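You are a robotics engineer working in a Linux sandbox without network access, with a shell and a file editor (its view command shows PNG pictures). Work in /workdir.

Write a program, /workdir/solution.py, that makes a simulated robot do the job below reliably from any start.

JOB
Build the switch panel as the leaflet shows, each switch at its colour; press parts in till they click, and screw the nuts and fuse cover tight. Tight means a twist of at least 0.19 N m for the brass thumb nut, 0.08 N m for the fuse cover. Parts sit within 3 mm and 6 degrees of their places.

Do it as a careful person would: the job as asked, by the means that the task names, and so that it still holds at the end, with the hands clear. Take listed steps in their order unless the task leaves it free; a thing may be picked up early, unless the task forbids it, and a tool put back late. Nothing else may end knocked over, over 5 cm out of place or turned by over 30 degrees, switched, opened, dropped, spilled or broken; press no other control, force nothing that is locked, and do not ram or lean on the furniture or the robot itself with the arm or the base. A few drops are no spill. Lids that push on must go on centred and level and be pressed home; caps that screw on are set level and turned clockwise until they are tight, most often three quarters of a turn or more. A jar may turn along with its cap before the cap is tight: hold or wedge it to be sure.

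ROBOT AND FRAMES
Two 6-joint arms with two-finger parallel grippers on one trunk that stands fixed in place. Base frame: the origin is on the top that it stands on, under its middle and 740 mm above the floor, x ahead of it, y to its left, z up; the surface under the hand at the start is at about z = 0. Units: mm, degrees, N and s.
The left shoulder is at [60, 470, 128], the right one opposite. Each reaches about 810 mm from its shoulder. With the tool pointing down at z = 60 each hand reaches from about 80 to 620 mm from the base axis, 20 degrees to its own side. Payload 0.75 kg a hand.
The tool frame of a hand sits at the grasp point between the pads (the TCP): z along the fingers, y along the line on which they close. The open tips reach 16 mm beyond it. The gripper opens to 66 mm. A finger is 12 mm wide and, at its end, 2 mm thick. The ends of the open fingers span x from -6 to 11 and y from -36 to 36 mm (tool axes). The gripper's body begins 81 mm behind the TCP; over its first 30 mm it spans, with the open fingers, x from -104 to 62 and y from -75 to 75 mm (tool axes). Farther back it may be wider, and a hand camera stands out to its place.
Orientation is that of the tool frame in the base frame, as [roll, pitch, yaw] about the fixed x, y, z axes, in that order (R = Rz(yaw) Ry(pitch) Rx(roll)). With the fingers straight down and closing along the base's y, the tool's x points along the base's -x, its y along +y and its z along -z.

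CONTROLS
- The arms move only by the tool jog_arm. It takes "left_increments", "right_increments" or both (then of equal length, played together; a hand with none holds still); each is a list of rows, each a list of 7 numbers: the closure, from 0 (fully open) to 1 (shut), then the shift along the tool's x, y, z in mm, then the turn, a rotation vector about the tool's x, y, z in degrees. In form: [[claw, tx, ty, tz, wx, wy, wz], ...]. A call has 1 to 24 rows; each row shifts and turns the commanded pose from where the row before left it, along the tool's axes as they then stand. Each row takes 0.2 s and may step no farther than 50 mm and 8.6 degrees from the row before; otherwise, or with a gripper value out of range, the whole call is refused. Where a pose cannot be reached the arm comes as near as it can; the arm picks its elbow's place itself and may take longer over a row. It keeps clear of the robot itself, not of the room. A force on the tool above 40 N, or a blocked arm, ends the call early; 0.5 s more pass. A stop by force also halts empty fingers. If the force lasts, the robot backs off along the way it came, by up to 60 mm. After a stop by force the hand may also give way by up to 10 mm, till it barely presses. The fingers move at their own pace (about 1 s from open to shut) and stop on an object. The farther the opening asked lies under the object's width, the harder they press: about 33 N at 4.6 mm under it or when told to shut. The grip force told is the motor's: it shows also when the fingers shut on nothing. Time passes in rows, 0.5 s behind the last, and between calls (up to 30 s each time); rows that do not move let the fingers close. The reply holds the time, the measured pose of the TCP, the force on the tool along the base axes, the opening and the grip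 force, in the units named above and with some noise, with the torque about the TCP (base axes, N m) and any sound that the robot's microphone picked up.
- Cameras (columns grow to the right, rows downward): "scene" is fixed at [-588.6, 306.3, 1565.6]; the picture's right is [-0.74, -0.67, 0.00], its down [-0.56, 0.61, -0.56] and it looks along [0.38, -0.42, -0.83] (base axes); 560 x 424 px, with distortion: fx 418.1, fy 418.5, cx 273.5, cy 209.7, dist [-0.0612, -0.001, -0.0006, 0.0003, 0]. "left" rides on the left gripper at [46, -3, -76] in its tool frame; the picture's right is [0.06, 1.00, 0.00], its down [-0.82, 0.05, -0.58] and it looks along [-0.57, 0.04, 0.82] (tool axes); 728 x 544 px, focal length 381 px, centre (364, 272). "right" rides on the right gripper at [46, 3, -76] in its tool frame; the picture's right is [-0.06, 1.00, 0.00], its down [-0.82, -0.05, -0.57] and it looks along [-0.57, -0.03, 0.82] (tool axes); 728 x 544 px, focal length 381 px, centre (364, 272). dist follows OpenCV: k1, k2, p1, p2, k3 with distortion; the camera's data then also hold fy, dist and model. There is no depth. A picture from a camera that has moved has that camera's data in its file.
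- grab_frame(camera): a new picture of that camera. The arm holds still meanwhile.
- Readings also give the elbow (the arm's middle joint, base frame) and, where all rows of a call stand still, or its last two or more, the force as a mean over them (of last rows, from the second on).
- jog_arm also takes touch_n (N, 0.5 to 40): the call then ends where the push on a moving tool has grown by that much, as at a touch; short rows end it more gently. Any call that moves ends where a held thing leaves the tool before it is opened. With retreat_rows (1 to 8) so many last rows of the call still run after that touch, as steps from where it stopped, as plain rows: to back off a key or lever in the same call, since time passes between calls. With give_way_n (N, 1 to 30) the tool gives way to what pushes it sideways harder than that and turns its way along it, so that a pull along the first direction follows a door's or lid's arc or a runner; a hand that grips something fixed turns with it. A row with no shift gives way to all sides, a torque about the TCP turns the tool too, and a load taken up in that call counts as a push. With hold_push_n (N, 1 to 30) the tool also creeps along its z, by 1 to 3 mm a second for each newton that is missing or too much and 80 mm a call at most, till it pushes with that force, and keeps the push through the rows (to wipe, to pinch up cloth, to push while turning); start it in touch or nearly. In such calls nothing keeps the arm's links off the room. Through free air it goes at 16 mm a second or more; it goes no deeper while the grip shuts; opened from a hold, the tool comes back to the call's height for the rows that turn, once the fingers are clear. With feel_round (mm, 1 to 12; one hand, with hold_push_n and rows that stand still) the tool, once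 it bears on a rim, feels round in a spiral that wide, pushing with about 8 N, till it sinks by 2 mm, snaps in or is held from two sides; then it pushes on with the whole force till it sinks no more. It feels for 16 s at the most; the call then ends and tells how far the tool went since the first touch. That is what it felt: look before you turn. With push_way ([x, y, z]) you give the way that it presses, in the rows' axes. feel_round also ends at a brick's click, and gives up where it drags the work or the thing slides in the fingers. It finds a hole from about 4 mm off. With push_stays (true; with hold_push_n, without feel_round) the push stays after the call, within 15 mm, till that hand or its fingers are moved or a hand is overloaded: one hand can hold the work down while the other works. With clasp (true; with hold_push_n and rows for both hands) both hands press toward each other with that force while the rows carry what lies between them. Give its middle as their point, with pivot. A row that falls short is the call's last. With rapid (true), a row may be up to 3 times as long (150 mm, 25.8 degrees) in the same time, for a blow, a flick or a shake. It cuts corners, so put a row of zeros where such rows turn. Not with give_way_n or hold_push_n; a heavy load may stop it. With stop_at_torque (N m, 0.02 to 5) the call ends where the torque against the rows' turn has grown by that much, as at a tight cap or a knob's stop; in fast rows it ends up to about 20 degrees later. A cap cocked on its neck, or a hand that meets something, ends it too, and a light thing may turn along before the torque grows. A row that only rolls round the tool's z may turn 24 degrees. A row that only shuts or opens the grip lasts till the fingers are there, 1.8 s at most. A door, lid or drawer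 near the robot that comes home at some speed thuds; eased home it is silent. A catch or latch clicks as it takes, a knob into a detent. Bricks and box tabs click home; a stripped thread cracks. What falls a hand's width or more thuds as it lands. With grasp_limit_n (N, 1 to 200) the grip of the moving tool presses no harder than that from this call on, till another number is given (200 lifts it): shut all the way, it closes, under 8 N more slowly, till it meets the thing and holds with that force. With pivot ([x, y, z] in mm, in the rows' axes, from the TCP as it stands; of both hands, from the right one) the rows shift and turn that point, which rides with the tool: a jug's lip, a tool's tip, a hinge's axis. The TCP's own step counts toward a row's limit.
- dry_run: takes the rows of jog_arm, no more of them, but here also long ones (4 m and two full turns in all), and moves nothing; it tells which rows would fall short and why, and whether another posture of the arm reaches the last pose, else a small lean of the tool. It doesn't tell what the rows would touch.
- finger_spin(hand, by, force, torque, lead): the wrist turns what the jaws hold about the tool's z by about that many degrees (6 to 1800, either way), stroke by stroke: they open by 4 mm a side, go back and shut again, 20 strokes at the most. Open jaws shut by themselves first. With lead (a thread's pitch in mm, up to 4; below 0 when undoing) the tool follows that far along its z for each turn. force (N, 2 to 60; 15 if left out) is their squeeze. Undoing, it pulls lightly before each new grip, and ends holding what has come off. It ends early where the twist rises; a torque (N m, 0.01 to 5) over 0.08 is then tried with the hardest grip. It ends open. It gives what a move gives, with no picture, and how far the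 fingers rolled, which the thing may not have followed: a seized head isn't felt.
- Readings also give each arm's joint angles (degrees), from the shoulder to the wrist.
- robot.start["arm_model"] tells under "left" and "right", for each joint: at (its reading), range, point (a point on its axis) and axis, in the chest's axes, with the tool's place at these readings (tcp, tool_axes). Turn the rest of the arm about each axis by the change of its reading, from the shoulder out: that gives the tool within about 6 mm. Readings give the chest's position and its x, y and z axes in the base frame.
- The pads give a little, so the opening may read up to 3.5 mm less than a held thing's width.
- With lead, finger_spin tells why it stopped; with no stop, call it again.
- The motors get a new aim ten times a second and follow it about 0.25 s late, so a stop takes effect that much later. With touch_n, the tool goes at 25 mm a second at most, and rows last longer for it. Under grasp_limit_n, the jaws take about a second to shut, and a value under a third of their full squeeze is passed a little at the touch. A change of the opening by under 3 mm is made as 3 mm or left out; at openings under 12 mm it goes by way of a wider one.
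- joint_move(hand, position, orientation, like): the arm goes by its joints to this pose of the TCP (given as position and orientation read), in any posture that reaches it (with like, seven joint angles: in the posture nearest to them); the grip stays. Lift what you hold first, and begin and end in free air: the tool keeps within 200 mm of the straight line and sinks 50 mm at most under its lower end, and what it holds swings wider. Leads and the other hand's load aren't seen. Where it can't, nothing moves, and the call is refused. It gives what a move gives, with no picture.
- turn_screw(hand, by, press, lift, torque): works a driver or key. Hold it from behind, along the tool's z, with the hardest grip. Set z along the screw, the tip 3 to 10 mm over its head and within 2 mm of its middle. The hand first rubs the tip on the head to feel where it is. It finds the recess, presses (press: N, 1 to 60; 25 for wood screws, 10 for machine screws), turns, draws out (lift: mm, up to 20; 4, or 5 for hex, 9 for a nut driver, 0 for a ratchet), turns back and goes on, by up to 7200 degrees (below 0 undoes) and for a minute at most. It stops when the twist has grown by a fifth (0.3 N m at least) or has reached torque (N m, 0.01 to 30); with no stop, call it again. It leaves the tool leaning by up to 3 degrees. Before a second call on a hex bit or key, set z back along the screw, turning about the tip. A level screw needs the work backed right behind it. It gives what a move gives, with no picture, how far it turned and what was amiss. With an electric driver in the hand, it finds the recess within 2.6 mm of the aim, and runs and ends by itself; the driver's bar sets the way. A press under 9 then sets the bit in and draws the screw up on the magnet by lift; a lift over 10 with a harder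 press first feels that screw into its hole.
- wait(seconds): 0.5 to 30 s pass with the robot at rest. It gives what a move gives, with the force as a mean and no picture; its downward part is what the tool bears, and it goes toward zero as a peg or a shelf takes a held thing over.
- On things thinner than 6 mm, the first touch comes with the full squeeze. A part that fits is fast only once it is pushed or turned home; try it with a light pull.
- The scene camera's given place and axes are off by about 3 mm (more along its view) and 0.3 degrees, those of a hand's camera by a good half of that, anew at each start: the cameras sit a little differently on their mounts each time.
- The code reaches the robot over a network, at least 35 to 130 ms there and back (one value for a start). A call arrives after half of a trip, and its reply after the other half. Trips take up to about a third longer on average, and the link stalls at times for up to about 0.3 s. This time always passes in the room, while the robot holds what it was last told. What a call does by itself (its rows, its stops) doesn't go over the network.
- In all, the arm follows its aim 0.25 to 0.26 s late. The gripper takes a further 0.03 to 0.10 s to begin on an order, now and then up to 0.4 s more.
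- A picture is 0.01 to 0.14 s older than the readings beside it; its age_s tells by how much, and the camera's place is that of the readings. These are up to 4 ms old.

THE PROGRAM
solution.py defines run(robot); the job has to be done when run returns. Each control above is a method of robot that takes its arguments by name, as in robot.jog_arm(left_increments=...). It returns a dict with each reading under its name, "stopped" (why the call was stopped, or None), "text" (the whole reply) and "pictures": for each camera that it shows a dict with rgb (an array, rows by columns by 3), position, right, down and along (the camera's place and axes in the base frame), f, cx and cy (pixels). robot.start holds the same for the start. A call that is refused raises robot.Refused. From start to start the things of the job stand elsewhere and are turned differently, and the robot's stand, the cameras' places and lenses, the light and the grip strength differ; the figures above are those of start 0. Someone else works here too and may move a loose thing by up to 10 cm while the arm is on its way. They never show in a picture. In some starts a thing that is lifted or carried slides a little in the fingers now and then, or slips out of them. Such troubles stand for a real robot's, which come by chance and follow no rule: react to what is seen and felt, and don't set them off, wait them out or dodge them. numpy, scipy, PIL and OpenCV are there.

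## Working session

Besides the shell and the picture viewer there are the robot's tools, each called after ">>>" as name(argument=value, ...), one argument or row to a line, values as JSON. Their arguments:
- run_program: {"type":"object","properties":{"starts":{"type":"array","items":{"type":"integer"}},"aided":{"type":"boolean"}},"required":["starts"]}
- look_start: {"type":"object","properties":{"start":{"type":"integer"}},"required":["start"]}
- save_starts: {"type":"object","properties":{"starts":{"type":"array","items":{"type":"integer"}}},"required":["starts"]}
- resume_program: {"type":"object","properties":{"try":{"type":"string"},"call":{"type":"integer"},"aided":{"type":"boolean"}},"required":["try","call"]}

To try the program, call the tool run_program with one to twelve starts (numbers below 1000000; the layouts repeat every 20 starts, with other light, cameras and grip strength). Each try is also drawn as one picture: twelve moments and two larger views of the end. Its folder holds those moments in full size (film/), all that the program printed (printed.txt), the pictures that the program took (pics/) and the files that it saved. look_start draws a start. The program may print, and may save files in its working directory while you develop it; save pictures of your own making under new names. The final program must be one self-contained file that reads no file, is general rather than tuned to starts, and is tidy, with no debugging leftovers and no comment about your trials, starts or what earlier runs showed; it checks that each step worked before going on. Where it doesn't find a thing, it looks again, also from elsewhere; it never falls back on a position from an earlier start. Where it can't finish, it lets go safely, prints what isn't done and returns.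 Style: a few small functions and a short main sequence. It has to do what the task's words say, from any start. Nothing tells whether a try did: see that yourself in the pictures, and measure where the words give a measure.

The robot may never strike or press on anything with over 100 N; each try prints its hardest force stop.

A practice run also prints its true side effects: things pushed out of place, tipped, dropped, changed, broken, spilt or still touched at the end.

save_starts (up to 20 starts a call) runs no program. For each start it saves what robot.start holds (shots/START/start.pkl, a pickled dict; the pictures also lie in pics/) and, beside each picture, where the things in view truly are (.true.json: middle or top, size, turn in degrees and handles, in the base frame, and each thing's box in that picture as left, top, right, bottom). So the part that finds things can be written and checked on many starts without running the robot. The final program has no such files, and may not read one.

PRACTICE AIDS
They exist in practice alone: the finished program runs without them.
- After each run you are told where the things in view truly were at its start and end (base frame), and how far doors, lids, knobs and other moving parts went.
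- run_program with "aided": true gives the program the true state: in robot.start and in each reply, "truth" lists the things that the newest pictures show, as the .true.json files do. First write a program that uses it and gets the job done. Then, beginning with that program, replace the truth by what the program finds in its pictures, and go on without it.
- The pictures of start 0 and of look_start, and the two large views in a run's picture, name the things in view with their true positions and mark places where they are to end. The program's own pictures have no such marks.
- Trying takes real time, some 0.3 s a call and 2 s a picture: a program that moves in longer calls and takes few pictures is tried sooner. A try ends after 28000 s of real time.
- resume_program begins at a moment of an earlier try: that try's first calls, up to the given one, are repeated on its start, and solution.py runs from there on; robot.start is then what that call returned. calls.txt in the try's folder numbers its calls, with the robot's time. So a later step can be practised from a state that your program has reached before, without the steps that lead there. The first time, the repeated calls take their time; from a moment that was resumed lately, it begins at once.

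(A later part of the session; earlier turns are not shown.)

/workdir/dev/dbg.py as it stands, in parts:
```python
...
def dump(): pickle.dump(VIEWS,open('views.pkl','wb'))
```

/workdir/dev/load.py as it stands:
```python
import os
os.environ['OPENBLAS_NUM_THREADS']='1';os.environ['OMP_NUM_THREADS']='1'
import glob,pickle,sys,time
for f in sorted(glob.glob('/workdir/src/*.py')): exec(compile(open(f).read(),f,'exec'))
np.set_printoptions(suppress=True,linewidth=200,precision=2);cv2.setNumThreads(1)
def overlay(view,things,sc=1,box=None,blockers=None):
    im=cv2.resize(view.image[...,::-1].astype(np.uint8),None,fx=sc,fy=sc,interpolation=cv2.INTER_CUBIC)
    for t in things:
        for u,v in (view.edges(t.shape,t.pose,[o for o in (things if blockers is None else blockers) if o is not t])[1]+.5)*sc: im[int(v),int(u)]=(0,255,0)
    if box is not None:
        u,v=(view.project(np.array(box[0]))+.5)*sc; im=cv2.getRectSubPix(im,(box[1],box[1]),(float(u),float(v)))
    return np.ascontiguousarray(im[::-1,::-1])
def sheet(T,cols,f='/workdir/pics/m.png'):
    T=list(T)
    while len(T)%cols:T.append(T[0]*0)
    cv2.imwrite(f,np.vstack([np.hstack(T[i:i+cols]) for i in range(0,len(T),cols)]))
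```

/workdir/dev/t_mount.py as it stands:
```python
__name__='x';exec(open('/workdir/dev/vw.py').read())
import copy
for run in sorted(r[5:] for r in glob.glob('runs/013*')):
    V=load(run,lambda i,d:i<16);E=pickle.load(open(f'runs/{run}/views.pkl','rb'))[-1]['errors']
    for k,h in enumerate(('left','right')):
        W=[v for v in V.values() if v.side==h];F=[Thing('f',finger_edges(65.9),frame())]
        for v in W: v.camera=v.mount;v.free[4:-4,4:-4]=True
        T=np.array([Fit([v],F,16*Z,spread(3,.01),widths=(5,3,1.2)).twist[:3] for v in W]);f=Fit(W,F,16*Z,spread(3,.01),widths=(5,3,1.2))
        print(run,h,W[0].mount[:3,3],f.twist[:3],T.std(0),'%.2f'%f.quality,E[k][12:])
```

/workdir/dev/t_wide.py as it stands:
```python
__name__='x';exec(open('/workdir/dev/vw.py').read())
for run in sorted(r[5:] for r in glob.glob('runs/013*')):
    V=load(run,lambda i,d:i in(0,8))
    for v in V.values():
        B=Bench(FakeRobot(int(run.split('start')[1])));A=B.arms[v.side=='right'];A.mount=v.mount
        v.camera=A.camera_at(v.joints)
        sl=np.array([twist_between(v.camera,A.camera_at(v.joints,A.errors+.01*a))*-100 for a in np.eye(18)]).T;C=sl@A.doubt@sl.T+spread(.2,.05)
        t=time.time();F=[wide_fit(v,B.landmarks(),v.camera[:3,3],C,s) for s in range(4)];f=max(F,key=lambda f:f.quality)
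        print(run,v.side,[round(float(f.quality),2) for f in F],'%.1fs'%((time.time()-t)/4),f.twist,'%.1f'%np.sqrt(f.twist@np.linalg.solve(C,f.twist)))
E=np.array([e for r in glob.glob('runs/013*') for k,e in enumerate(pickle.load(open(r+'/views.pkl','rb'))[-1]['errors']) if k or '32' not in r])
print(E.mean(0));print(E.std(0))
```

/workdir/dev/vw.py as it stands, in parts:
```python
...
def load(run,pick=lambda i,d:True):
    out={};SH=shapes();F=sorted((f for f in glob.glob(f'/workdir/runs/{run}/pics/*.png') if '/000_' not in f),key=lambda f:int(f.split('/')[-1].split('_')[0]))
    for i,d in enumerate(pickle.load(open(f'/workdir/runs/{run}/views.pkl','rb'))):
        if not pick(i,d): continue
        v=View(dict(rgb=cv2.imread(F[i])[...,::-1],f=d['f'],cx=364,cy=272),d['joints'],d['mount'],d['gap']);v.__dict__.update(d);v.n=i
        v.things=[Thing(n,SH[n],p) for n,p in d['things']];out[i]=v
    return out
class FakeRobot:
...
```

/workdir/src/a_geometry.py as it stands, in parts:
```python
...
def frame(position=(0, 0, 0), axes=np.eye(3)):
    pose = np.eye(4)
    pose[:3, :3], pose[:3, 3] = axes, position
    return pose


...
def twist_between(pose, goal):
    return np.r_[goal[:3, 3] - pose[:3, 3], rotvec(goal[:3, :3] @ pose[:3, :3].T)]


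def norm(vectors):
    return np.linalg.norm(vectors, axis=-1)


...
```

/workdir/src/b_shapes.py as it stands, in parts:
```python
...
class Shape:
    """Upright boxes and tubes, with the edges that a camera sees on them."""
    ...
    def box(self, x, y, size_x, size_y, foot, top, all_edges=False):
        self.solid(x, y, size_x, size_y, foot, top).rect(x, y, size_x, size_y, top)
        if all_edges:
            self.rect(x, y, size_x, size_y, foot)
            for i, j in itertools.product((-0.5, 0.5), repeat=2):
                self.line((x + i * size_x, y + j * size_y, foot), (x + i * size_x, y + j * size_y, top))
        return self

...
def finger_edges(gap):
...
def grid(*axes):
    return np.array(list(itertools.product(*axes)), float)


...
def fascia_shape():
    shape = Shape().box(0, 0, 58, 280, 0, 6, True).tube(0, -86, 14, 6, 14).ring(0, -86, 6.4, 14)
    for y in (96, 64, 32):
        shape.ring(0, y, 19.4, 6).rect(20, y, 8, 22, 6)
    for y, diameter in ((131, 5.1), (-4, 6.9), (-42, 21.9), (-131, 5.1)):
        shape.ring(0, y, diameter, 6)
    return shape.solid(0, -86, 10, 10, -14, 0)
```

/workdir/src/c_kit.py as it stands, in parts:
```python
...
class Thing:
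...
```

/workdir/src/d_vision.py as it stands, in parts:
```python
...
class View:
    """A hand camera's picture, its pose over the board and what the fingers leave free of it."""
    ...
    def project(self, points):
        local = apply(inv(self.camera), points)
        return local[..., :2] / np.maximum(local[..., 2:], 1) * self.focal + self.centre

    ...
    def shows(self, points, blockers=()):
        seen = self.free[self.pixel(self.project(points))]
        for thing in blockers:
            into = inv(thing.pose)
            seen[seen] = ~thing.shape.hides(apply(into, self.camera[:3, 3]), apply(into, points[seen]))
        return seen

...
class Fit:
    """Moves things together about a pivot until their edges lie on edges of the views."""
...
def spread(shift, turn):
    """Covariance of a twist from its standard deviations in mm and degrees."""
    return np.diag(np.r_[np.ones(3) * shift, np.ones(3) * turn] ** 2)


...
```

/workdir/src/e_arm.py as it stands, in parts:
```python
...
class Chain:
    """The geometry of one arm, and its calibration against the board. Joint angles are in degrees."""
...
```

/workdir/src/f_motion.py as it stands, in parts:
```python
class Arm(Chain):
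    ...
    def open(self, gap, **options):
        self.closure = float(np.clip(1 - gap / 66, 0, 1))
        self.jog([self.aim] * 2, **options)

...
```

View /workdir/pics/m.png

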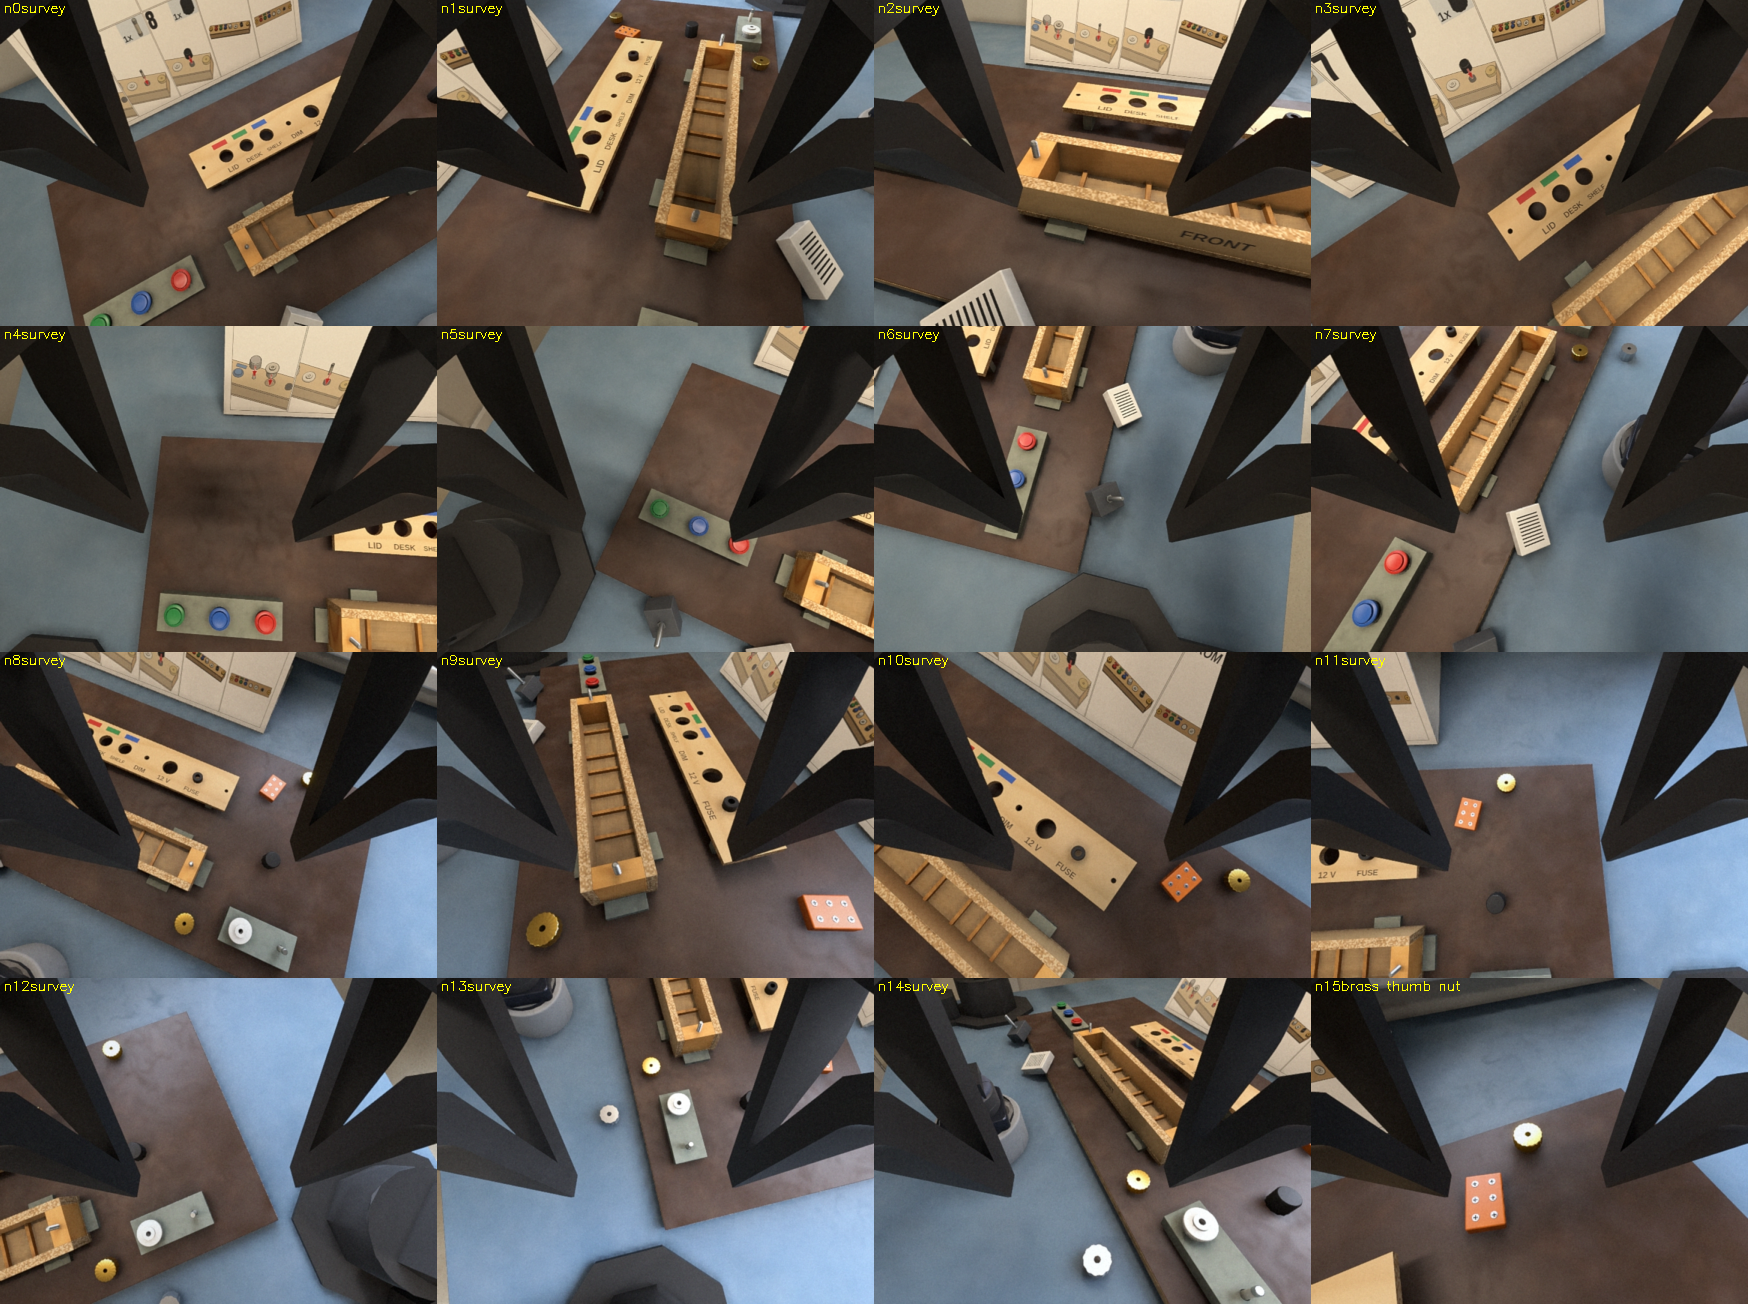

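```bash
cd /workdir && cat > dev/tr.py <<'EOF'
__name__='x';exec(open('/workdir/dev/vw.py').read())
NAMES={'terminal block':'terminal block','dimmer unit':'dimmer','led driver':'LED driver','brass thumb nut':'left nut','dimmer knob':'knob','fuse cover':'fuse cover'}
RUNS=sorted((r[14:] for r in glob.glob('/workdir/runs/013*')),key=lambda r:int(r.split('start')[1]))
def board(V):
    return np.array(next(t for v in V.values() for t in v.truth if t['name']=='switch panel board')['centre'])*(1,1,0)
def truths(views,b):
    T={}
    for v in views:
        for t in v.truth:
            if t['name'] in NAMES: T[(t['name'],*(np.array(t['centre'][:2])//1 if 'nut' in t['name'] else ()))]=dict(t,c=t['centre']-b,kind=NAMES[t['name']])
    return list(T.values())
EOF
cat > dev/t_crops.py <<'EOF'
exec(open('/workdir/dev/tr.py').read())
rows=[]
for run in RUNS:
    V=load(run);b=board(V);row=[]
    for n in NAMES:
        W=[v for v in V.values() if v.tag==n];T=[]
        for v in W:
            ts=[t for t in v.truth if t['name']==n]
            if not ts: continue
            t=min(ts,key=lambda t:norm(v.project(t['centre']-b)-v.centre))
            T.append(overlay(v,[],.8 if n in('led driver','dimmer unit','terminal block') else 1.2,(t['centre']-b,110)))
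        row+=(T[:2]+[np.zeros((110,110,3),np.uint8)]*2)[:2]+(T[3:5]+[np.zeros((110,110,3),np.uint8)]*2)[:2*('nut' in n)]
    rows+=row
sheet(rows,14)
EOF
python dev/t_crops.py
```

```text
(no output)
```

View /workdir/pics/m.png

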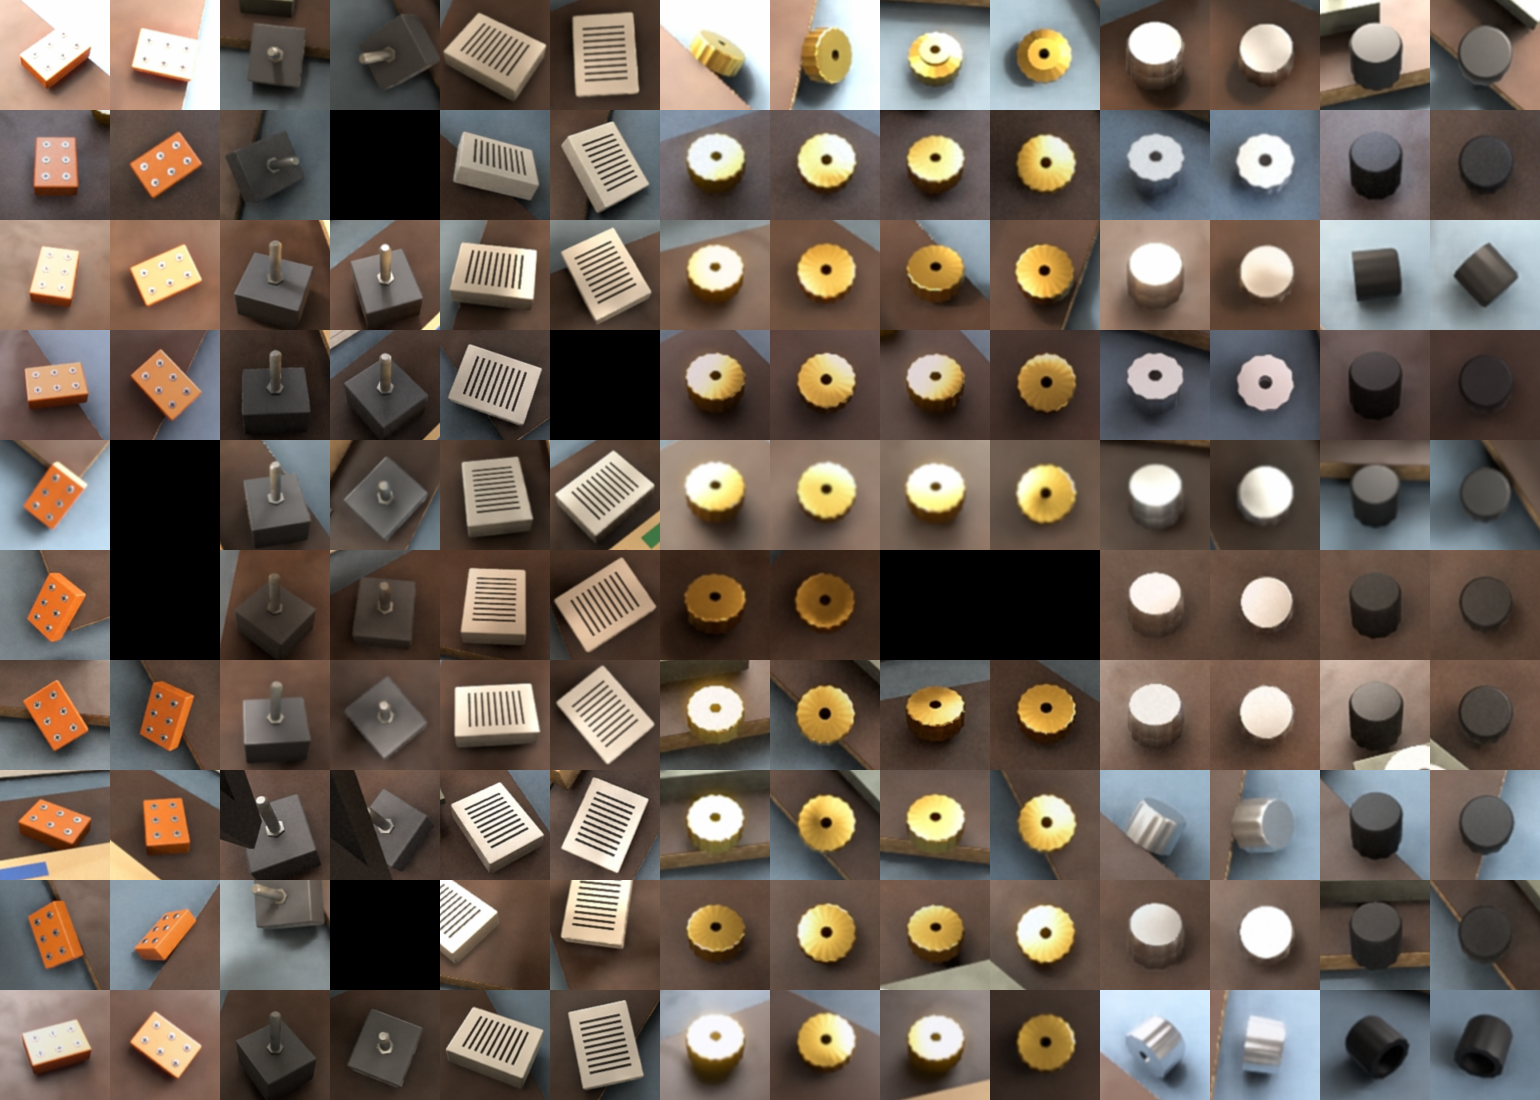

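```bash
cd /workdir && time python dev/t_wide.py; python dev/t_mount.py
```

```text
013_start21 left [0.87, 0.87, 0.87, 0.87] 0.4s [-49.79  16.77  10.14  -3.59   5.17   1.17] 1.9
013_start21 right [0.84, 0.85, 0.84, 0.85] 0.4s [-51.32   5.04  -0.45   3.13   1.26   3.62] 1.3
013_start22 left [0.88, 0.88, 0.88, 0.88] 0.4s [ 6.37 14.39  2.5   0.95  1.11 -1.65] 0.5
013_start22 right [0.85, 0.85, 0.85, 0.85] 0.4s [ 3.15  6.45 -1.56 -0.11 -0.07  4.98] 1.0
013_start23 left [0.89, 0.89, 0.89, 0.89] 0.4s [ 7.42 17.93  3.35 -0.31  3.52 -3.61] 1.1
013_start23 right [0.85, 0.85, 0.85, 0.85] 0.4s [ 0.65 10.31  0.55 -0.2  -0.29 -0.96] 0.3
013_start24 left [0.85, 0.85, 0.85, 0.85] 0.4s [58.2  11.79  1.72  3.23  0.45 -2.15] 1.3
013_start24 right [0.81, 0.81, 0.81, 0.81] 0.4s [50.22 10.3   0.2  -0.81 -0.68  0.28] 0.9
013_start28 left [0.85, 0.85, 0.85, 0.85] 0.4s [-46.28  10.76  -2.37   2.9   -1.73  -1.17] 1.2
013_start28 right [0.88, 0.88, 0.88, 0.88] 0.4s [-53.7   14.99 -14.85   1.41  -1.65   1.9 ] 1.8
013_start30 left [0.84, 0.84, 0.84, 0.84] 0.4s [ 48.91 -42.89  -1.74   1.55  -1.93  -1.34] 1.2
013_start30 right [0.89, 0.89, 0.89, 0.89] 0.4s [ 50.08 -42.69   1.45  -0.68   1.14  -2.32] 1.3
013_start32 left [0.89, 0.89, 0.89, 0.89] 0.4s [ 49.64 -41.58  -1.22   0.93  -1.73   2.44] 1.2
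013_start32 right [0.84, 0.84, 0.84, 0.84] 0.4s [ 54.7  -30.96   3.21  -9.46  -5.72   0.87] 2.9
013_start34 left [0.86, 0.86, 0.87, 0.87] 0.4s [47.32 10.17 -0.98 -1.95  1.03 -0.1 ] 1.0
013_start34 right [0.87, 0.87, 0.87, 0.87] 0.4s [54.24  6.87  1.02 -2.02  0.28 -1.29] 1.1
013_start37 left [0.87, 0.87, 0.87, 0.87] 0.4s [  6.15 -31.65   6.56  -1.26   4.82  -1.28] 1.4
013_start37 right [0.84, 0.84, 0.84, 0.84] 0.4s [ -4.69 -41.04   3.29   2.19   1.87  -4.67] 1.4
013_start6 left [0.82, 0.81, 0.81, 0.81] 0.4s [ 50.92 -41.36  -0.58   1.85  -2.57   0.2 ] 1.3
013_start6 right [0.87, 0.87, 0.87, 0.87] 0.4s [ 53.29 -37.83  -0.6   -0.99  -0.99   2.79] 1.3
[-333.57    7.52   -0.01    0.03    0.08    0.26   -0.24   -0.08   -0.06    0.71   -0.5     0.56    0.19   -0.07   -0.52   -0.1     0.03    0.01]
[35.26 23.78  3.25  0.26  0.49  1.42  1.41  0.3   0.53  3.33  1.56  2.25  0.76  0.55  1.18  0.42  0.09  0.11]
013_start21 left [ 48.29  -2.51 -77.55] [-0.03  0.01  0.09] [0.02 0.01 0.03] 0.90 [ 0.14  0.14 -0.39  0.06  0.04 -0.07]
013_start21 right [ 45.73   1.61 -74.35] [ 0.   -0.01  0.04] [0.01 0.01 0.04] 0.88 [ 0.11  0.18  0.2   0.07 -0.15 -0.03]
013_start22 left [ 46.34  -3.69 -77.77] [ 0.07  0.   -0.19] [0.01 0.01 0.04] 0.91 [-0.06 -0.02  0.12 -0.08  0.08 -0.  ]
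013_start22 right [ 46.69   3.61 -75.86] [ 0.06  0.   -0.18] [0.01 0.01 0.04] 0.91 [ 0.39 -0.21 -0.17 -0.06  0.09  0.06]
013_start23 left [ 46.62  -2.83 -76.59] [ 0.05  0.   -0.14] [0.01 0.01 0.02] 0.89 [-0.12  0.05  0.2   0.03 -0.02 -0.02]
013_start23 right [ 44.6    3.41 -72.73] [ 0.1   0.   -0.09] [0.01 0.01 0.04] 0.83 [ 0.15  0.64 -0.13  0.02 -0.08 -0.13]
013_start24 left [ 44.91  -0.51 -74.19] [ 0.06  0.01 -0.24] [0.02 0.02 0.06] 0.86 [ 0.34 -0.14 -0.25 -0.16  0.04  0.03]
013_start24 right [ 47.62   4.91 -79.01] [ 0.06  0.01 -0.08] [0.01 0.01 0.05] 0.83 [-0.08 -0.05 -0.05 -0.01  0.07  0.  ]
013_start28 left [ 46.76  -3.97 -75.32] [-0.02  0.03  0.04] [0.01 0.01 0.05] 0.88 [ 0.12  0.5   0.14  0.24 -0.05 -0.1 ]
013_start28 right [ 41.71   2.41 -66.35] [-0.03  0.01 -0.11] [0.22 0.02 1.26] 0.58 [ 3.23 -2.12 -5.34 -0.14  0.09  0.4 ]
013_start30 left [ 46.44  -2.38 -74.84] [ 0.    0.03 -0.01] [0.01 0.02 0.03] 0.89 [-0.11  0.07 -0.89  0.2   0.14 -0.02]
013_start30 right [ 45.63   3.16 -74.92] [-0.01 -0.01  0.04] [0.01 0.01 0.03] 0.88 [-0.03 -0.09 -0.35 -0.03  0.12  0.  ]
013_start32 left [ 46.53  -3.28 -73.12] [-0.01 -0.   -0.06] [0.01 0.01 0.02] 0.92 [ 0.18 -0.28 -0.99 -0.06  0.27  0.04]
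013_start32 right [ 44.35   2.34 -73.43] [-0.    0.    0.03] [0.01 0.01 0.05] 0.88 [ 0.38  0.34 -0.43  0.22 -0.08 -0.04]
013_start34 left [ 46.38  -1.3  -76.46] [ 0.05  0.01 -0.13] [0.01 0.01 0.02] 0.90 [ 0.36 -0.15 -0.68 -1.76 -0.05  0.01]
013_start34 right [ 46.52   2.25 -74.78] [ 0.05 -0.01 -0.18] [0.01 0.01 0.02] 0.93 [ 0.17  0.02 -0.06  0.03  0.02 -0.01]
013_start37 left [ 46.13  -3.08 -76.49] [-0.01  0.02 -0.03] [0.01 0.01 0.04] 0.86 [-0.05 -0.15 -0.29 -0.1  -0.03  0.  ]
013_start37 right [ 46.46   0.99 -74.95] [-0.   -0.01  0.06] [0.02 0.02 0.15] 0.82 [-0.2   0.38 -0.83  0.09  0.01 -0.1 ]
013_start6 left [ 45.05  -2.23 -74.59] [ 0.04  0.   -0.25] [0.02 0.01 0.04] 0.77 [-0.58 -0.39 -0.64 -0.33  0.19  0.08]
013_start6 right [ 45.28   2.55 -74.97] [ 0.07  0.   -0.09] [0.01 0.01 0.1 ] 0.88 [-0.43 -0.27 -0.03 -0.13  0.1   0.05]
real	0m34.645s
user	0m34.511s
sys	0m0.123s
```

```bash
cd /workdir && ./lg 013_start34 | cut -c1-130 | head -50; ./lg 013_start32 | cut -c1-130| head -10; python - <<'EOF'
exec(open('/workdir/dev/tr.py').read())
M=[Chain(FakeRobot(s).start,'left').reported_mount for s in range(20)]
T=np.array([twist_between(M[0],m) for m in M]);print(T.mean(0),T.std(0))
EOF
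```

```text
 look 0 survey t 24.5 q 0.57 n 1745 [ 7.03 4.21 -17.18 -1.01 -5.9 0.51]
 look 1 survey t 30.0 q 0.18 n 1757 [ 2.92 -0.76 0.74 -0.51 -0.13 0.24]
 look 2 survey t 35.7 q 0.39 n 1184 [-0.83 -2.29 -5.42 0.08 1.13 2.47]
 look 3 survey t 43.7 q 0.35 n 1259 [ 6.02 -2.6 -1.09 -1.71 0.02 0.87]
 look 4 survey t 48.1 q 0.37 n 723 [ 11.75 -12.05 6.58 -1.09 -0.21 0.08]
 look 5 survey t 53.2 q 0.28 n 817 [17.48 -0.09 3.24 -0.4 0.96 -0.42]
 look 6 survey t 58.9 q 0.53 n 820 [ 4.36 3.83 -4.15 0.84 0.29 0.45]
 look 7 survey t 64.0 q 0.35 n 1041 [ 4.54 -0.32 -2.66 0.58 0.09 -0.03]
 look 8 survey t 81.5 q 0.87 n 1760 [45.43 -1.08 10.85 -2.02 0.27 -1.29]
 look 9 survey t 86.4 q 0.86 n 1754 [-0.98 0.79 -0.2 0.02 0.01 0.06]
 look 10 survey t 91.9 q 0.86 n 1122 [-1.65 -1.58 -1.03 0.04 -0.1 0.23]
 look 11 survey t 101.0 q 0.83 n 1191 [ 0.48 0.01 -0.48 0.02 0.09 -0.04]
 look 12 survey t 106.2 q 0.84 n 585 [-0.02 0.14 0.08 0.03 0.04 -0.01]
 look 13 survey t 109.8 q 0.84 n 850 [ 0.11 0.03 0.28 0.05 -0.02 0. ]
 look 14 survey t 115.4 q 0.81 n 792 [-0.17 0.21 0.52 0.09 0.04 -0.01]
 look 15 survey t 120.7 q 0.81 n 1060 [ 0.02 -0.04 0.31 0.04 0.02 0.07]
 look 16 brass thumb nut t 130.0 q 0.93 n 212 [-0.08 0.05 -0.12 0.01 0.03 -0.02]
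 look 17 brass thumb nut t 135.4 q 0.87 n 364 [ 0.06 0.09 0.08 0.01 -0.01 -0.02]
 look 18 brass thumb nut t 140.8 q 0.77 n 688 [-0. 0.11 0.12 -0.01 -0.01 -0.03]
 look 19 brass thumb nut t 148.0 q 0.89 n 618 [ 0.18 0.1 -0.09 0.01 0. -0.01]
 look 20 brass thumb nut t 153.2 q 0.87 n 493 [ 0. 0.11 -0.19 0.03 -0. 0.02]
 look 21 brass thumb nut t 158.6 q 0.83 n 950 [-0.02 0.16 0.28 -0.04 -0.09 -0.04]
 look 22 dimmer knob t 165.3 q 0.94 n 409 [-0.05 -0.05 0.26 0.01 0.04 0.01]
 look 23 dimmer knob t 170.7 q 0.90 n 472 [ 0.03 -0.01 0.06 0.01 -0.02 -0.06]
 look 24 dimmer knob t 176.3 q 0.84 n 867 [-0.03 0.07 0.22 -0.04 -0.03 -0.06]
 look 25 fuse cover t 184.8 q 0.80 n 661 [ 0.06 0.03 0.27 0.01 -0.03 0.01]
 look 26 fuse cover t 190.0 q 0.83 n 532 [ 0.29 0.16 0.01 0.02 -0.06 0.01]
 look 27 fuse cover t 195.5 q 0.81 n 462 [ 0.14 0.28 -0.02 -0.02 -0.03 -0.01]
 look 28 terminal block t 204.4 q 0.75 n 539 [ 0.23 0.13 -0.2 -0.01 -0.06 0.03]
 look 29 terminal block t 210.0 q 0.88 n 622 [ 0.15 0.08 -0.19 -0.02 -0.05 -0.03]
 look 30 led driver t 223.1 q 0.21 n 429 [ 0.46 -1.31 0.02 -0.38 0.29 0.04]
 look 31 led driver t 228.5 q 0.20 n 360 [ 1. -1.84 -0.41 -0.15 0.07 0.08]
 look 32 led driver t 233.9 q 0.54 n 262 [-1.24 2.72 0.09 0.14 -0.04 -0.53]
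 look 33 dimmer unit t 238.7 q 0.18 n 287 [ 1.06 -0.5 0.5 -0.35 -0. 0.16]
 look 0 survey t 24.7 q 0.89 n 1607 [ 49.88 -41.41 -1.19 0.93 -1.72 2.44]
 look 1 survey t 29.4 q 0.89 n 1747 [-1.8 -4.32 -1.45 -0.46 0.08 -0.01]
 look 2 survey t 34.5 q 0.86 n 1164 [ 1.94 -2.27 0.71 1.01 -0.16 0.24]
 look 3 survey t 40.0 q 0.84 n 1303 [-0.12 -0.95 0.65 -0.07 0.03 -0.07]
 look 4 survey t 43.7 q 0.90 n 808 [ 0.19 -0.62 1.3 -0.12 -0.23 0.04]
 look 5 survey t 47.4 q 0.91 n 836 [-0.31 -0.31 0.6 -0.15 -0.15 0.14]
 look 6 survey t 52.6 q 0.90 n 814 [-1.31 -0.21 -0.07 0.08 0.35 0.02]
 look 7 survey t 56.5 q 0.84 n 1167 [-0.49 0.22 -0.01 0.12 0.13 -0. ]
 look 8 survey t 71.9 q 0.84 n 1739 [-1.64 9.22 -9.42 -9.46 -5.72 0.87]
 look 9 survey t 76.6 q 0.86 n 1745 [ 0.57 3.39 3.08 0.44 -0.3 -0.27]
[-0.31 -0.04  0.2   0.03  0.1   0.06] [0.29 0.16 0.2  0.05 0.06 0.04]
```

```bash
cd /workdir && for r in runs/011* runs/012* runs/013*; do echo -n "$r: "; grep -o "q [0-9.]* n [0-9]*" $r/log.txt | sort -k2 -n | head -6 | awk '{printf "%s/%s ",$2,$4}'; echo; done; head -c 700 runs/013_start21/pics/$(ls runs/013_start21/pics | grep json | tail -1); tail -3 runs/013_start21/calls.txt | cut -c1-300
```

```text
runs/011_start15: 0.64/366 0.66/635 0.67/912 0.67/940 0.68/556 0.70/379 
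runs/011_start16: 0.56/744 0.60/443 0.61/464 0.62/238 0.62/250 0.63/506 
runs/012_start15: 0.35/295 0.40/567 0.42/573 0.44/366 0.45/509 0.51/424 
runs/013_start21: 0.49/1141 0.65/390 0.65/416 0.74/688 0.76/564 0.77/443 
runs/013_start22: 0.78/433 0.79/1178 0.81/1215 0.81/694 0.81/982 0.82/1802 
runs/013_start23: 0.72/209 0.72/352 0.73/287 0.75/488 0.75/512 0.77/206 
runs/013_start24: 0.61/336 0.68/706 0.72/960 0.73/1061 0.73/930 0.74/648 
runs/013_start28: 0.73/312 0.79/852 0.82/1184 0.82/565 0.83/1012 0.83/1402 
runs/013_start30: 0.62/465 0.73/648 0.75/1315 0.75/438 0.76/1020 0.79/1163 
runs/013_start32: 0.31/1113 0.64/304 0.65/268 0.71/533 0.73/594 0.74/597 
runs/013_start34: 0.18/1757 0.18/287 0.20/360 0.21/429 0.28/817 0.35/1041 
runs/013_start37: 0.59/314 0.72/866 0.73/310 0.73/794 0.74/484 0.75/1193 
runs/013_start6: 0.52/441 0.61/360 0.63/224 0.71/327 0.74/253 0.74/332 
{"position": [71.6, 309.7, 217.6], "right": [0.9587, 0.2763, -0.0672], "down": [0.2842, -0.9396, 0.1907], "along": [-0.0104, -0.2021, -0.9793], "f": 381.4, "cx": 364.0, "cy": 272.0, "age_s": 0.113}86 227.3 s grab_frame
87 231.6 s jog_arm
88 231.7 s grab_frame
```

```bash
cd /workdir && python - <<'EOF'
exec(open('/workdir/dev/tr.py').read())
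for run in RUNS:
    D=pickle.load(open(f'/workdir/runs/{run}/views.pkl','rb'))
    class O: pass
    V={}
    for i,d in enumerate(D): o=O();o.__dict__.update(d);V[i]=o
    b=board(V);T=truths([v for v in V.values() if v.tag=='survey'],b);T2=truths(V.values(),b)
    print(run,' | '.join('%s %d,%d,%d t%d'%(t['kind'].split()[-1],*t['c'],t['tilt']) for t in T))
    for t in T2:
        if min(norm(t['c']-o['c']) for o in T)>2: print('    later',t['kind'],t['c'],t['tilt'])
EOF
```

```text
013_start6 driver 116,315,22 t0 | dimmer -75,382,31 t33 | block -4,-342,21 t0 | nut -89,-369,10 t47 | nut -194,-184,7 t180 | knob 128,-190,23 t0 | cover -154,-277,25 t0
013_start21 driver -167,127,19 t26 | dimmer -179,261,34 t28 | block 95,-193,21 t0 | nut 133,-242,22 t0 | nut -130,-151,22 t0 | knob -198,-200,8 t180 | cover -13,-226,25 t0
013_start22 driver 142,261,22 t0 | dimmer 117,33,41 t0 | block -16,-266,21 t0 | nut -146,51,22 t0 | nut 134,-139,22 t0 | knob 105,-197,23 t0 | cover 66,-395,11 t90
013_start23 driver -123,345,22 t0 | dimmer 117,21,41 t0 | block -30,-352,21 t0 | nut 71,-329,22 t0 | nut 121,-330,22 t0 | knob -191,-131,8 t180 | cover 88,-187,25 t0
013_start24 driver 115,66,22 t0 | dimmer -135,63,41 t0 | block -174,-355,14 t29 | nut 120,-318,22 t0 | nut 12,-195,22 t0 | knob -132,-55,23 t0 | cover -174,-237,10 t0
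013_start28 driver 61,327,22 t0 | dimmer 125,228,41 t0 | block -164,-342,19 t42 | nut 126,48,22 t0 | nut -154,-13,22 t0 | knob 88,-267,23 t0 | cover 98,-180,25 t0
013_start30 driver 108,305,22 t0 | dimmer 21,275,41 t0 | block -165,-112,18 t40 | nut 136,-14,22 t0 | knob -44,-303,23 t0 | cover -68,-211,25 t0 | nut -158,-263,22 t0
013_start32 driver -128,149,22 t0 | dimmer 12,180,41 t0 | block 120,6,21 t0 | nut -152,-240,22 t0 | nut -155,-80,22 t0 | knob -7,-373,13 t46 | cover -76,-358,25 t0
    later dimmer [ 64. 213.  41.] 0
013_start34 driver 74,323,22 t0 | dimmer -101,383,33 t25 | block -172,-99,12 t44 | nut -67,-250,22 t0 | nut 31,-307,22 t0 | knob 16,-244,23 t0 | cover -157,-244,25 t0
013_start37 driver -146,289,22 t0 | dimmer 109,311,41 t0 | block 14,-287,21 t0 | nut 142,-184,22 t0 | nut 113,-89,22 t0 | knob 19,-380,12 t90 | cover -213,-46,11 t89
```

```bash
cd /workdir && ls runs/013_start28/pics | head; python - <<'EOF'
exec(open('/workdir/dev/tr.py').read())
import json
for run in RUNS:
  V=load(run,lambda i,d:d['tag']=='survey')
  for h in('left','right'):
    A=Chain(FakeRobot(0).start,h);W=[v for v in V.values() if v.side==h];F=[Thing('f',finger_edges(65.9),frame())]
    for v in W: v.camera=A.reported_mount;v.free[4:-4,4:-4]=True
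    t=time.time()
    def fm(W): return max((Fit(W,F,16*Z,spread(3,.01),widths=(6,3,1.2),twist=np.r_[x,y,0,0,0,0]) for x,y in grid((-3,0,3),(-3,0,3))),key=lambda f:f.quality)
    f=fm(W);t=time.time()-t
    print(run,h,f.twist[:3],'%.2f'%f.quality,'%.1fs'%t,np.array([norm(fm([v]).twist-f.twist) for v in W]))
EOF
```

```text
000_left.json
000_left.png
000_right.json
000_right.png
000_scene.json
000_scene.png
010_left.json
010_left.png
013_left.json
013_left.png
013_start6 left [ 2.3   0.42 -2.65] 0.76 0.2s [0.03 0.05 0.03 0.06 0.05 0.04 0.02 0.02]
013_start6 right [0.84 1.71 0.47] 0.88 0.2s [0.09 0.15 0.02 0.1  0.06 0.18 0.07 0.02]
013_start21 left [-1.01  0.82  0.62] 0.90 0.2s [0.01 0.02 0.03 0.03 0.03 0.03 0.07 0.04]
013_start21 right [ 0.3   2.68 -0.04] 0.89 0.2s [0.04 0.07 0.02 0.08 0.04 0.02 0.03]
013_start22 left [0.96 2.06 0.47] 0.91 0.2s [0.06 0.03 0.09 0.03 0.02 0.01 0.07 0.05]
013_start22 right [-0.61  0.73  1.24] 0.91 0.2s [0.02 0.01 0.01 0.03 0.07 0.09 0.02 0.03]
013_start23 left [ 0.63  0.99 -0.66] 0.88 0.2s [0.04 0.04 0.03 0.02 0.02 0.03 0.02 0.01]
013_start23 right [ 1.5   0.81 -1.84] 0.83 0.2s [0.04 0.03 0.03 0.09 0.03 0.03 0.04 0.03]
013_start24 left [ 2.34 -1.16 -3.19] 0.85 0.2s [0.02 0.13 0.07 0.06 0.05 0.04 0.04 0.03]
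013_start24 right [-1.59 -0.48  4.46] 0.83 0.2s [0.06 0.06 0.06 0.07 0.06 0.09 0.05 0.07]
013_start28 left [ 0.35  2.13 -1.82] 0.88 0.2s [0.03 0.04 0.05 0.03 0.02 0.12 0.04 0.05]
013_start28 right [0.63 4.55 0.72] 0.81 0.2s [0.04 0.09 0.03 0.08 0.14 0.04 0.05]
013_start30 left [ 0.85  0.84 -2.22] 0.89 0.2s [0.05 0.03 0.08 0.06 0.02 0.02 0.02 0.01]
013_start30 right [0.37 1.37 0.51] 0.86 0.2s [0.03 0.02 0.03 0.05 0.04 0.06 0.03 0.04]
013_start32 left [ 0.56  1.67 -4.18] 0.91 0.2s [0.03 0.02 0.04 0.02 0.02 0.03 0.02 0.01]
013_start32 right [ 1.57  1.99 -1.09] 0.90 0.2s [0.04 0.12 0.02 0.02 0.07 0.05 0.02 0.02]
013_start34 left [ 1.01 -0.41 -0.66] 0.90 0.2s [0.02 0.01 0.04 0.03 0.02 0.04 0.01 0.03]
013_start34 right [-0.39  2.15  0.22] 0.92 0.2s [0.01 0.03 0.03 0.02 0.02 0.02 0.02 0.05]
013_start37 left [ 1.15  1.52 -0.58] 0.87 0.2s [0.02 0.02 0.06 0.07 0.01 0.05 0.02 0.05]
013_start37 right [-0.4   3.35  0.62] 0.80 0.2s [0.06 0.45 0.07 0.03 0.12 0.12 0.07 0.05]
```

```bash
cd /workdir && python - <<'EOF'
exec(open('/workdir/dev/tr.py').read())
W=pickle.load(open('runs/011_start15/views.pkl','rb'));T=[]
for i,(tag,d,pose,things) in enumerate(W):
    v=View.__new__(View);v.__dict__.update(d);v.image=np.float32(v.image)
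    fp=dict(things).get('fascia')
    if fp is None or fp[0,3]>0: continue
    for y in(115,-115):
        P=np.array([[50+dx,y+dy,30.] for dx in(-35,0,35) for dy in (-12,12)])
        if v.shows(P,[Thing('f',fascia_shape(),fp)]).all(): T.append((i,y,v))
print([(i,y) for i,y,v in T])
pickle.dump(T[::max(1,len(T)//8)][:8],open('/tmp/rest.pkl','wb'))
EOF
cat > /tmp/r.py <<'EOF'
exec(open('/workdir/dev/tr.py').read());__name__='__main__'
T=pickle.load(open('/tmp/rest.pkl','rb'))
s=Shape()
for y in(115,-115): s.box(50,y,50,10,15,37,True)
for i,y,v in T: v.image=np.minimum(v.image*1.8,255)
sheet([overlay(v,[Thing('r',s,frame())],1.3,((50,y,28),400)) for i,y,v in T],4)
EOF
python /tmp/r.py
```

```text
[(39, -115), (47, 115), (48, 115), (51, 115), (57, 115), (63, 115), (81, -115), (86, 115), (86, -115), (92, 115), (93, 115), (94, 115)]Traceback (most recent call last):
  File "<stdin>", line 11, in <module>
_pickle.PicklingError: Can't pickle <class 'x.View'>: import of module 'x' failed
Traceback (most recent call last):
  File "/tmp/r.py", line 2, in <module>
    T=pickle.load(open('/tmp/rest.pkl','rb'))
EOFError: Ran out of input
```

View /workdir/pics/m.png

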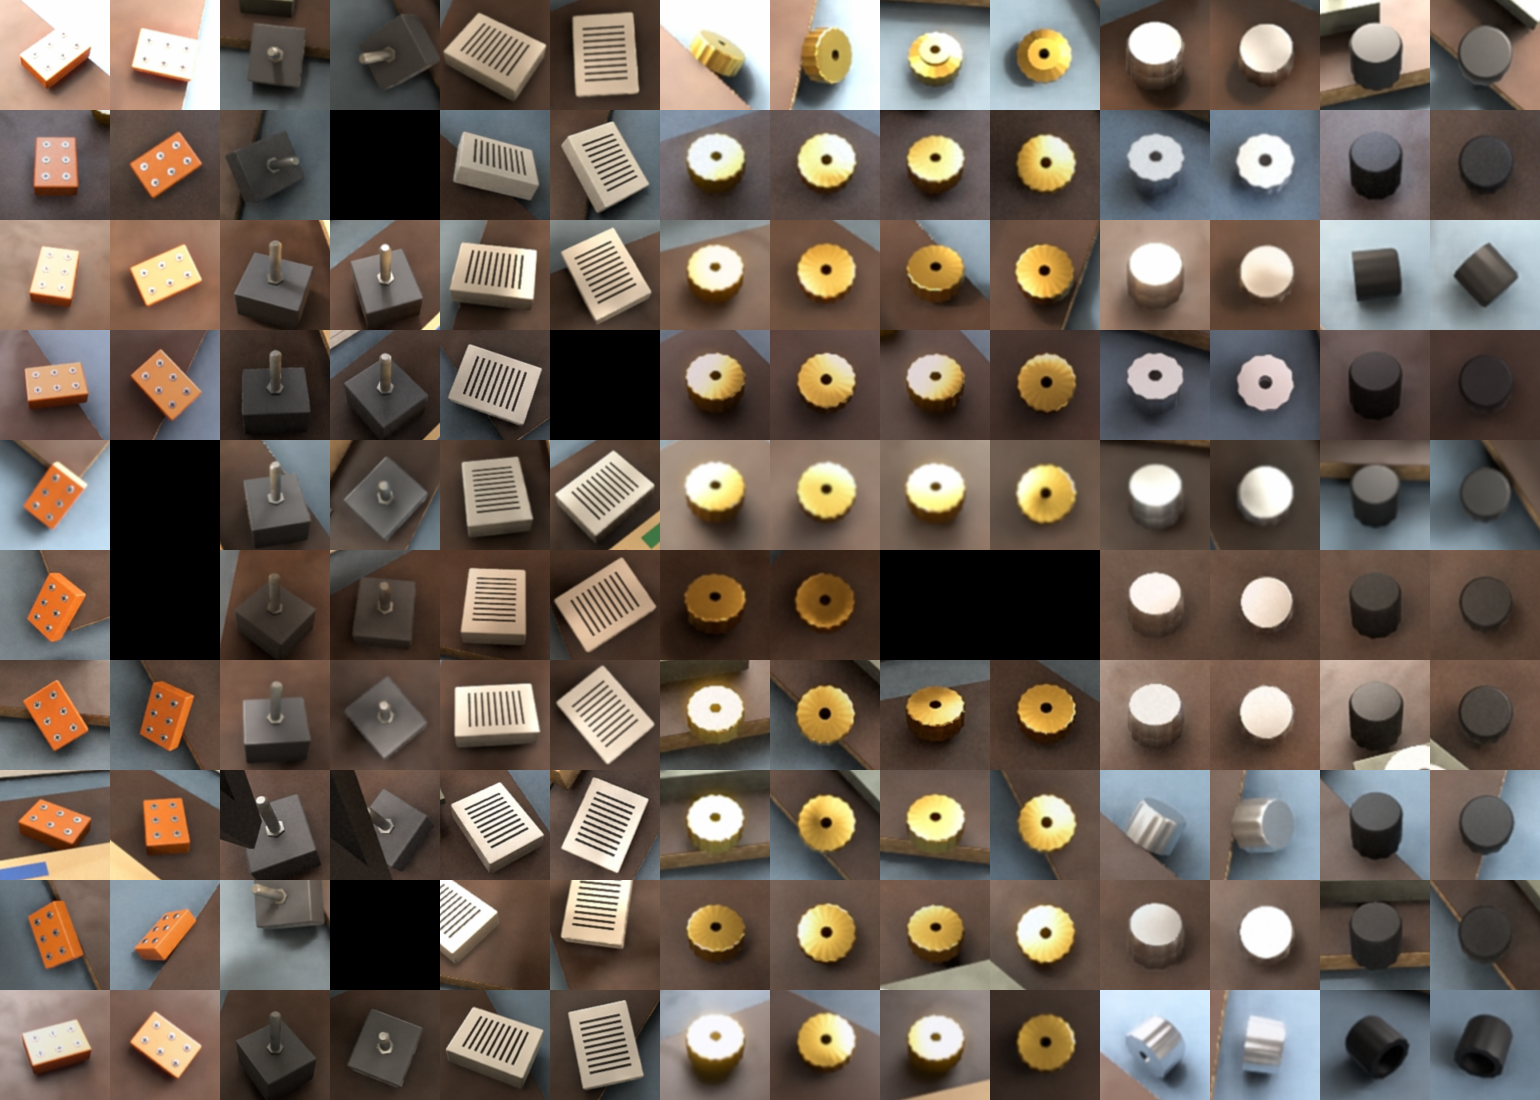

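```bash
cd /workdir && cat > /tmp/r.py <<'EOF'
exec(open('/workdir/dev/tr.py').read())
W=pickle.load(open('runs/011_start15/views.pkl','rb'));T=[]
for i,y in [(39, -115), (47, 115), (51, 115), (57, 115), (81, -115), (86, 115), (86, -115), (92, 115)]:
    v=View.__new__(View);v.__dict__.update(W[i][1]);v.image=np.minimum(np.float32(v.image)*1.8,255);T.append((y,v))
s=Shape()
for y in(115,-115): s.box(50,y,50,10,15,37,True)
sheet([overlay(v,[Thing('r',s,frame())],1,((50,y,28),330)) for y,v in T],4)
EOF
python /tmp/r.py
```

```text
(no output)
```

View /workdir/pics/m.png

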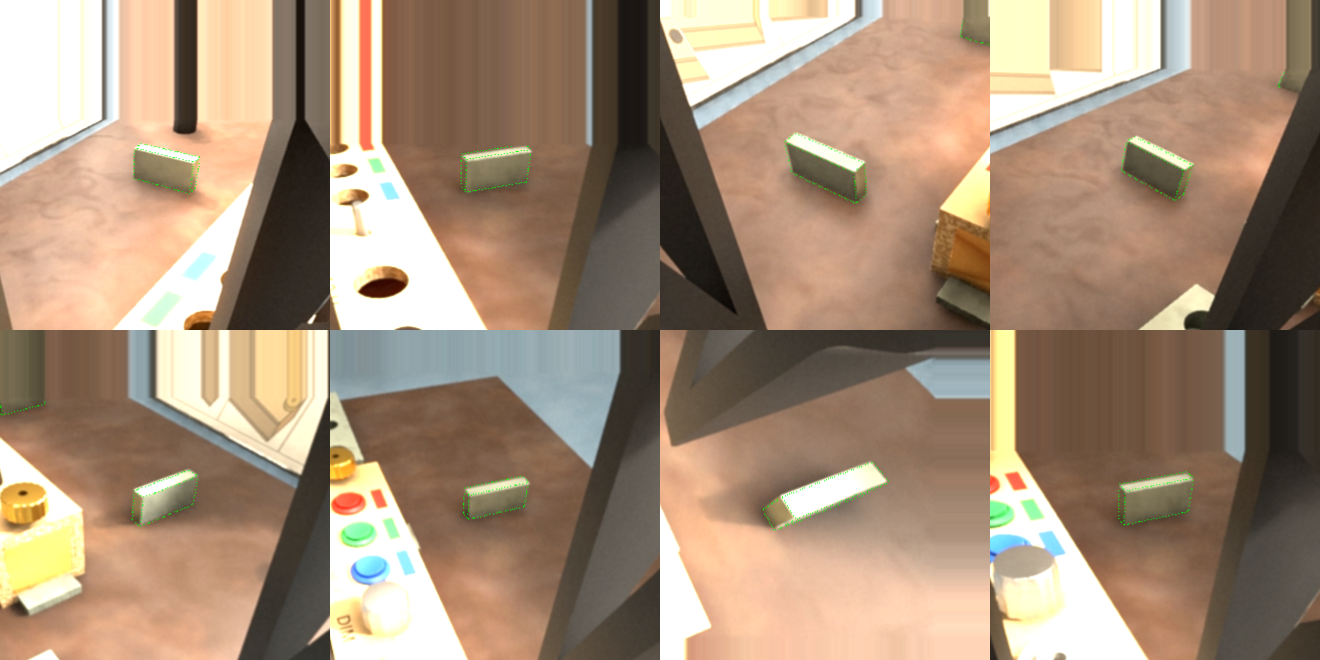

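```bash
cd /workdir && python - <<'EOF'
import json,glob,numpy as np
for s in range(20):
    T=json.load(open(f'shots/{s}/pics/000_scene.true.json'));T=T if isinstance(T,list) else T.get('things',T)
    T={t['name']:t for t in T}
    b=np.array(T['switch panel board']['centre'])*(1,1,0)
    l=T['switch panel leaflet'];print(s,b,l['centre']-b,l['size'],l['yaw'],[n for n in T if not any(k in n for k in('switch','nut','dimmer','fuse','block','driver','fascia','housing','outlet'))],[ (T[n]['centre']-b)[1] for n in('red snap-in switch','green snap-in switch','blue snap-in switch') if n in T])
EOF
```

```text
0 [370.  10.   0.] [282.   5. 133.] [420.0, 193.0, 265.0] -89.0 [] [np.float64(215.0), np.float64(315.0), np.float64(265.0)]
1 [270.  10.   0.] [298.  66. 133.] [420.0, 193.0, 265.0] -90.0 [] [np.float64(215.0), np.float64(315.0), np.float64(265.0)]
2 [320.  10.   0.] [300.  -4. 133.] [420.0, 193.0, 265.0] -91.0 [] [np.float64(215.0), np.float64(315.0), np.float64(265.0)]
3 [320.  10.   0.] [283.   7. 133.] [420.0, 193.0, 265.0] -94.0 [] [np.float64(215.0), np.float64(315.0), np.float64(265.0)]
4 [370.  10.   0.] [303. -63. 133.] [420.0, 193.0, 265.0] -91.0 [] [np.float64(215.0), np.float64(315.0), np.float64(265.0)]
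5 [370.  10.   0.] [286. -73. 133.] [420.0, 193.0, 265.0] -87.0 [] [np.float64(215.0), np.float64(315.0), np.float64(265.0)]Traceback (most recent call last):
  File "<stdin>", line 6, in <module>
KeyError: 'switch panel leaflet'
```

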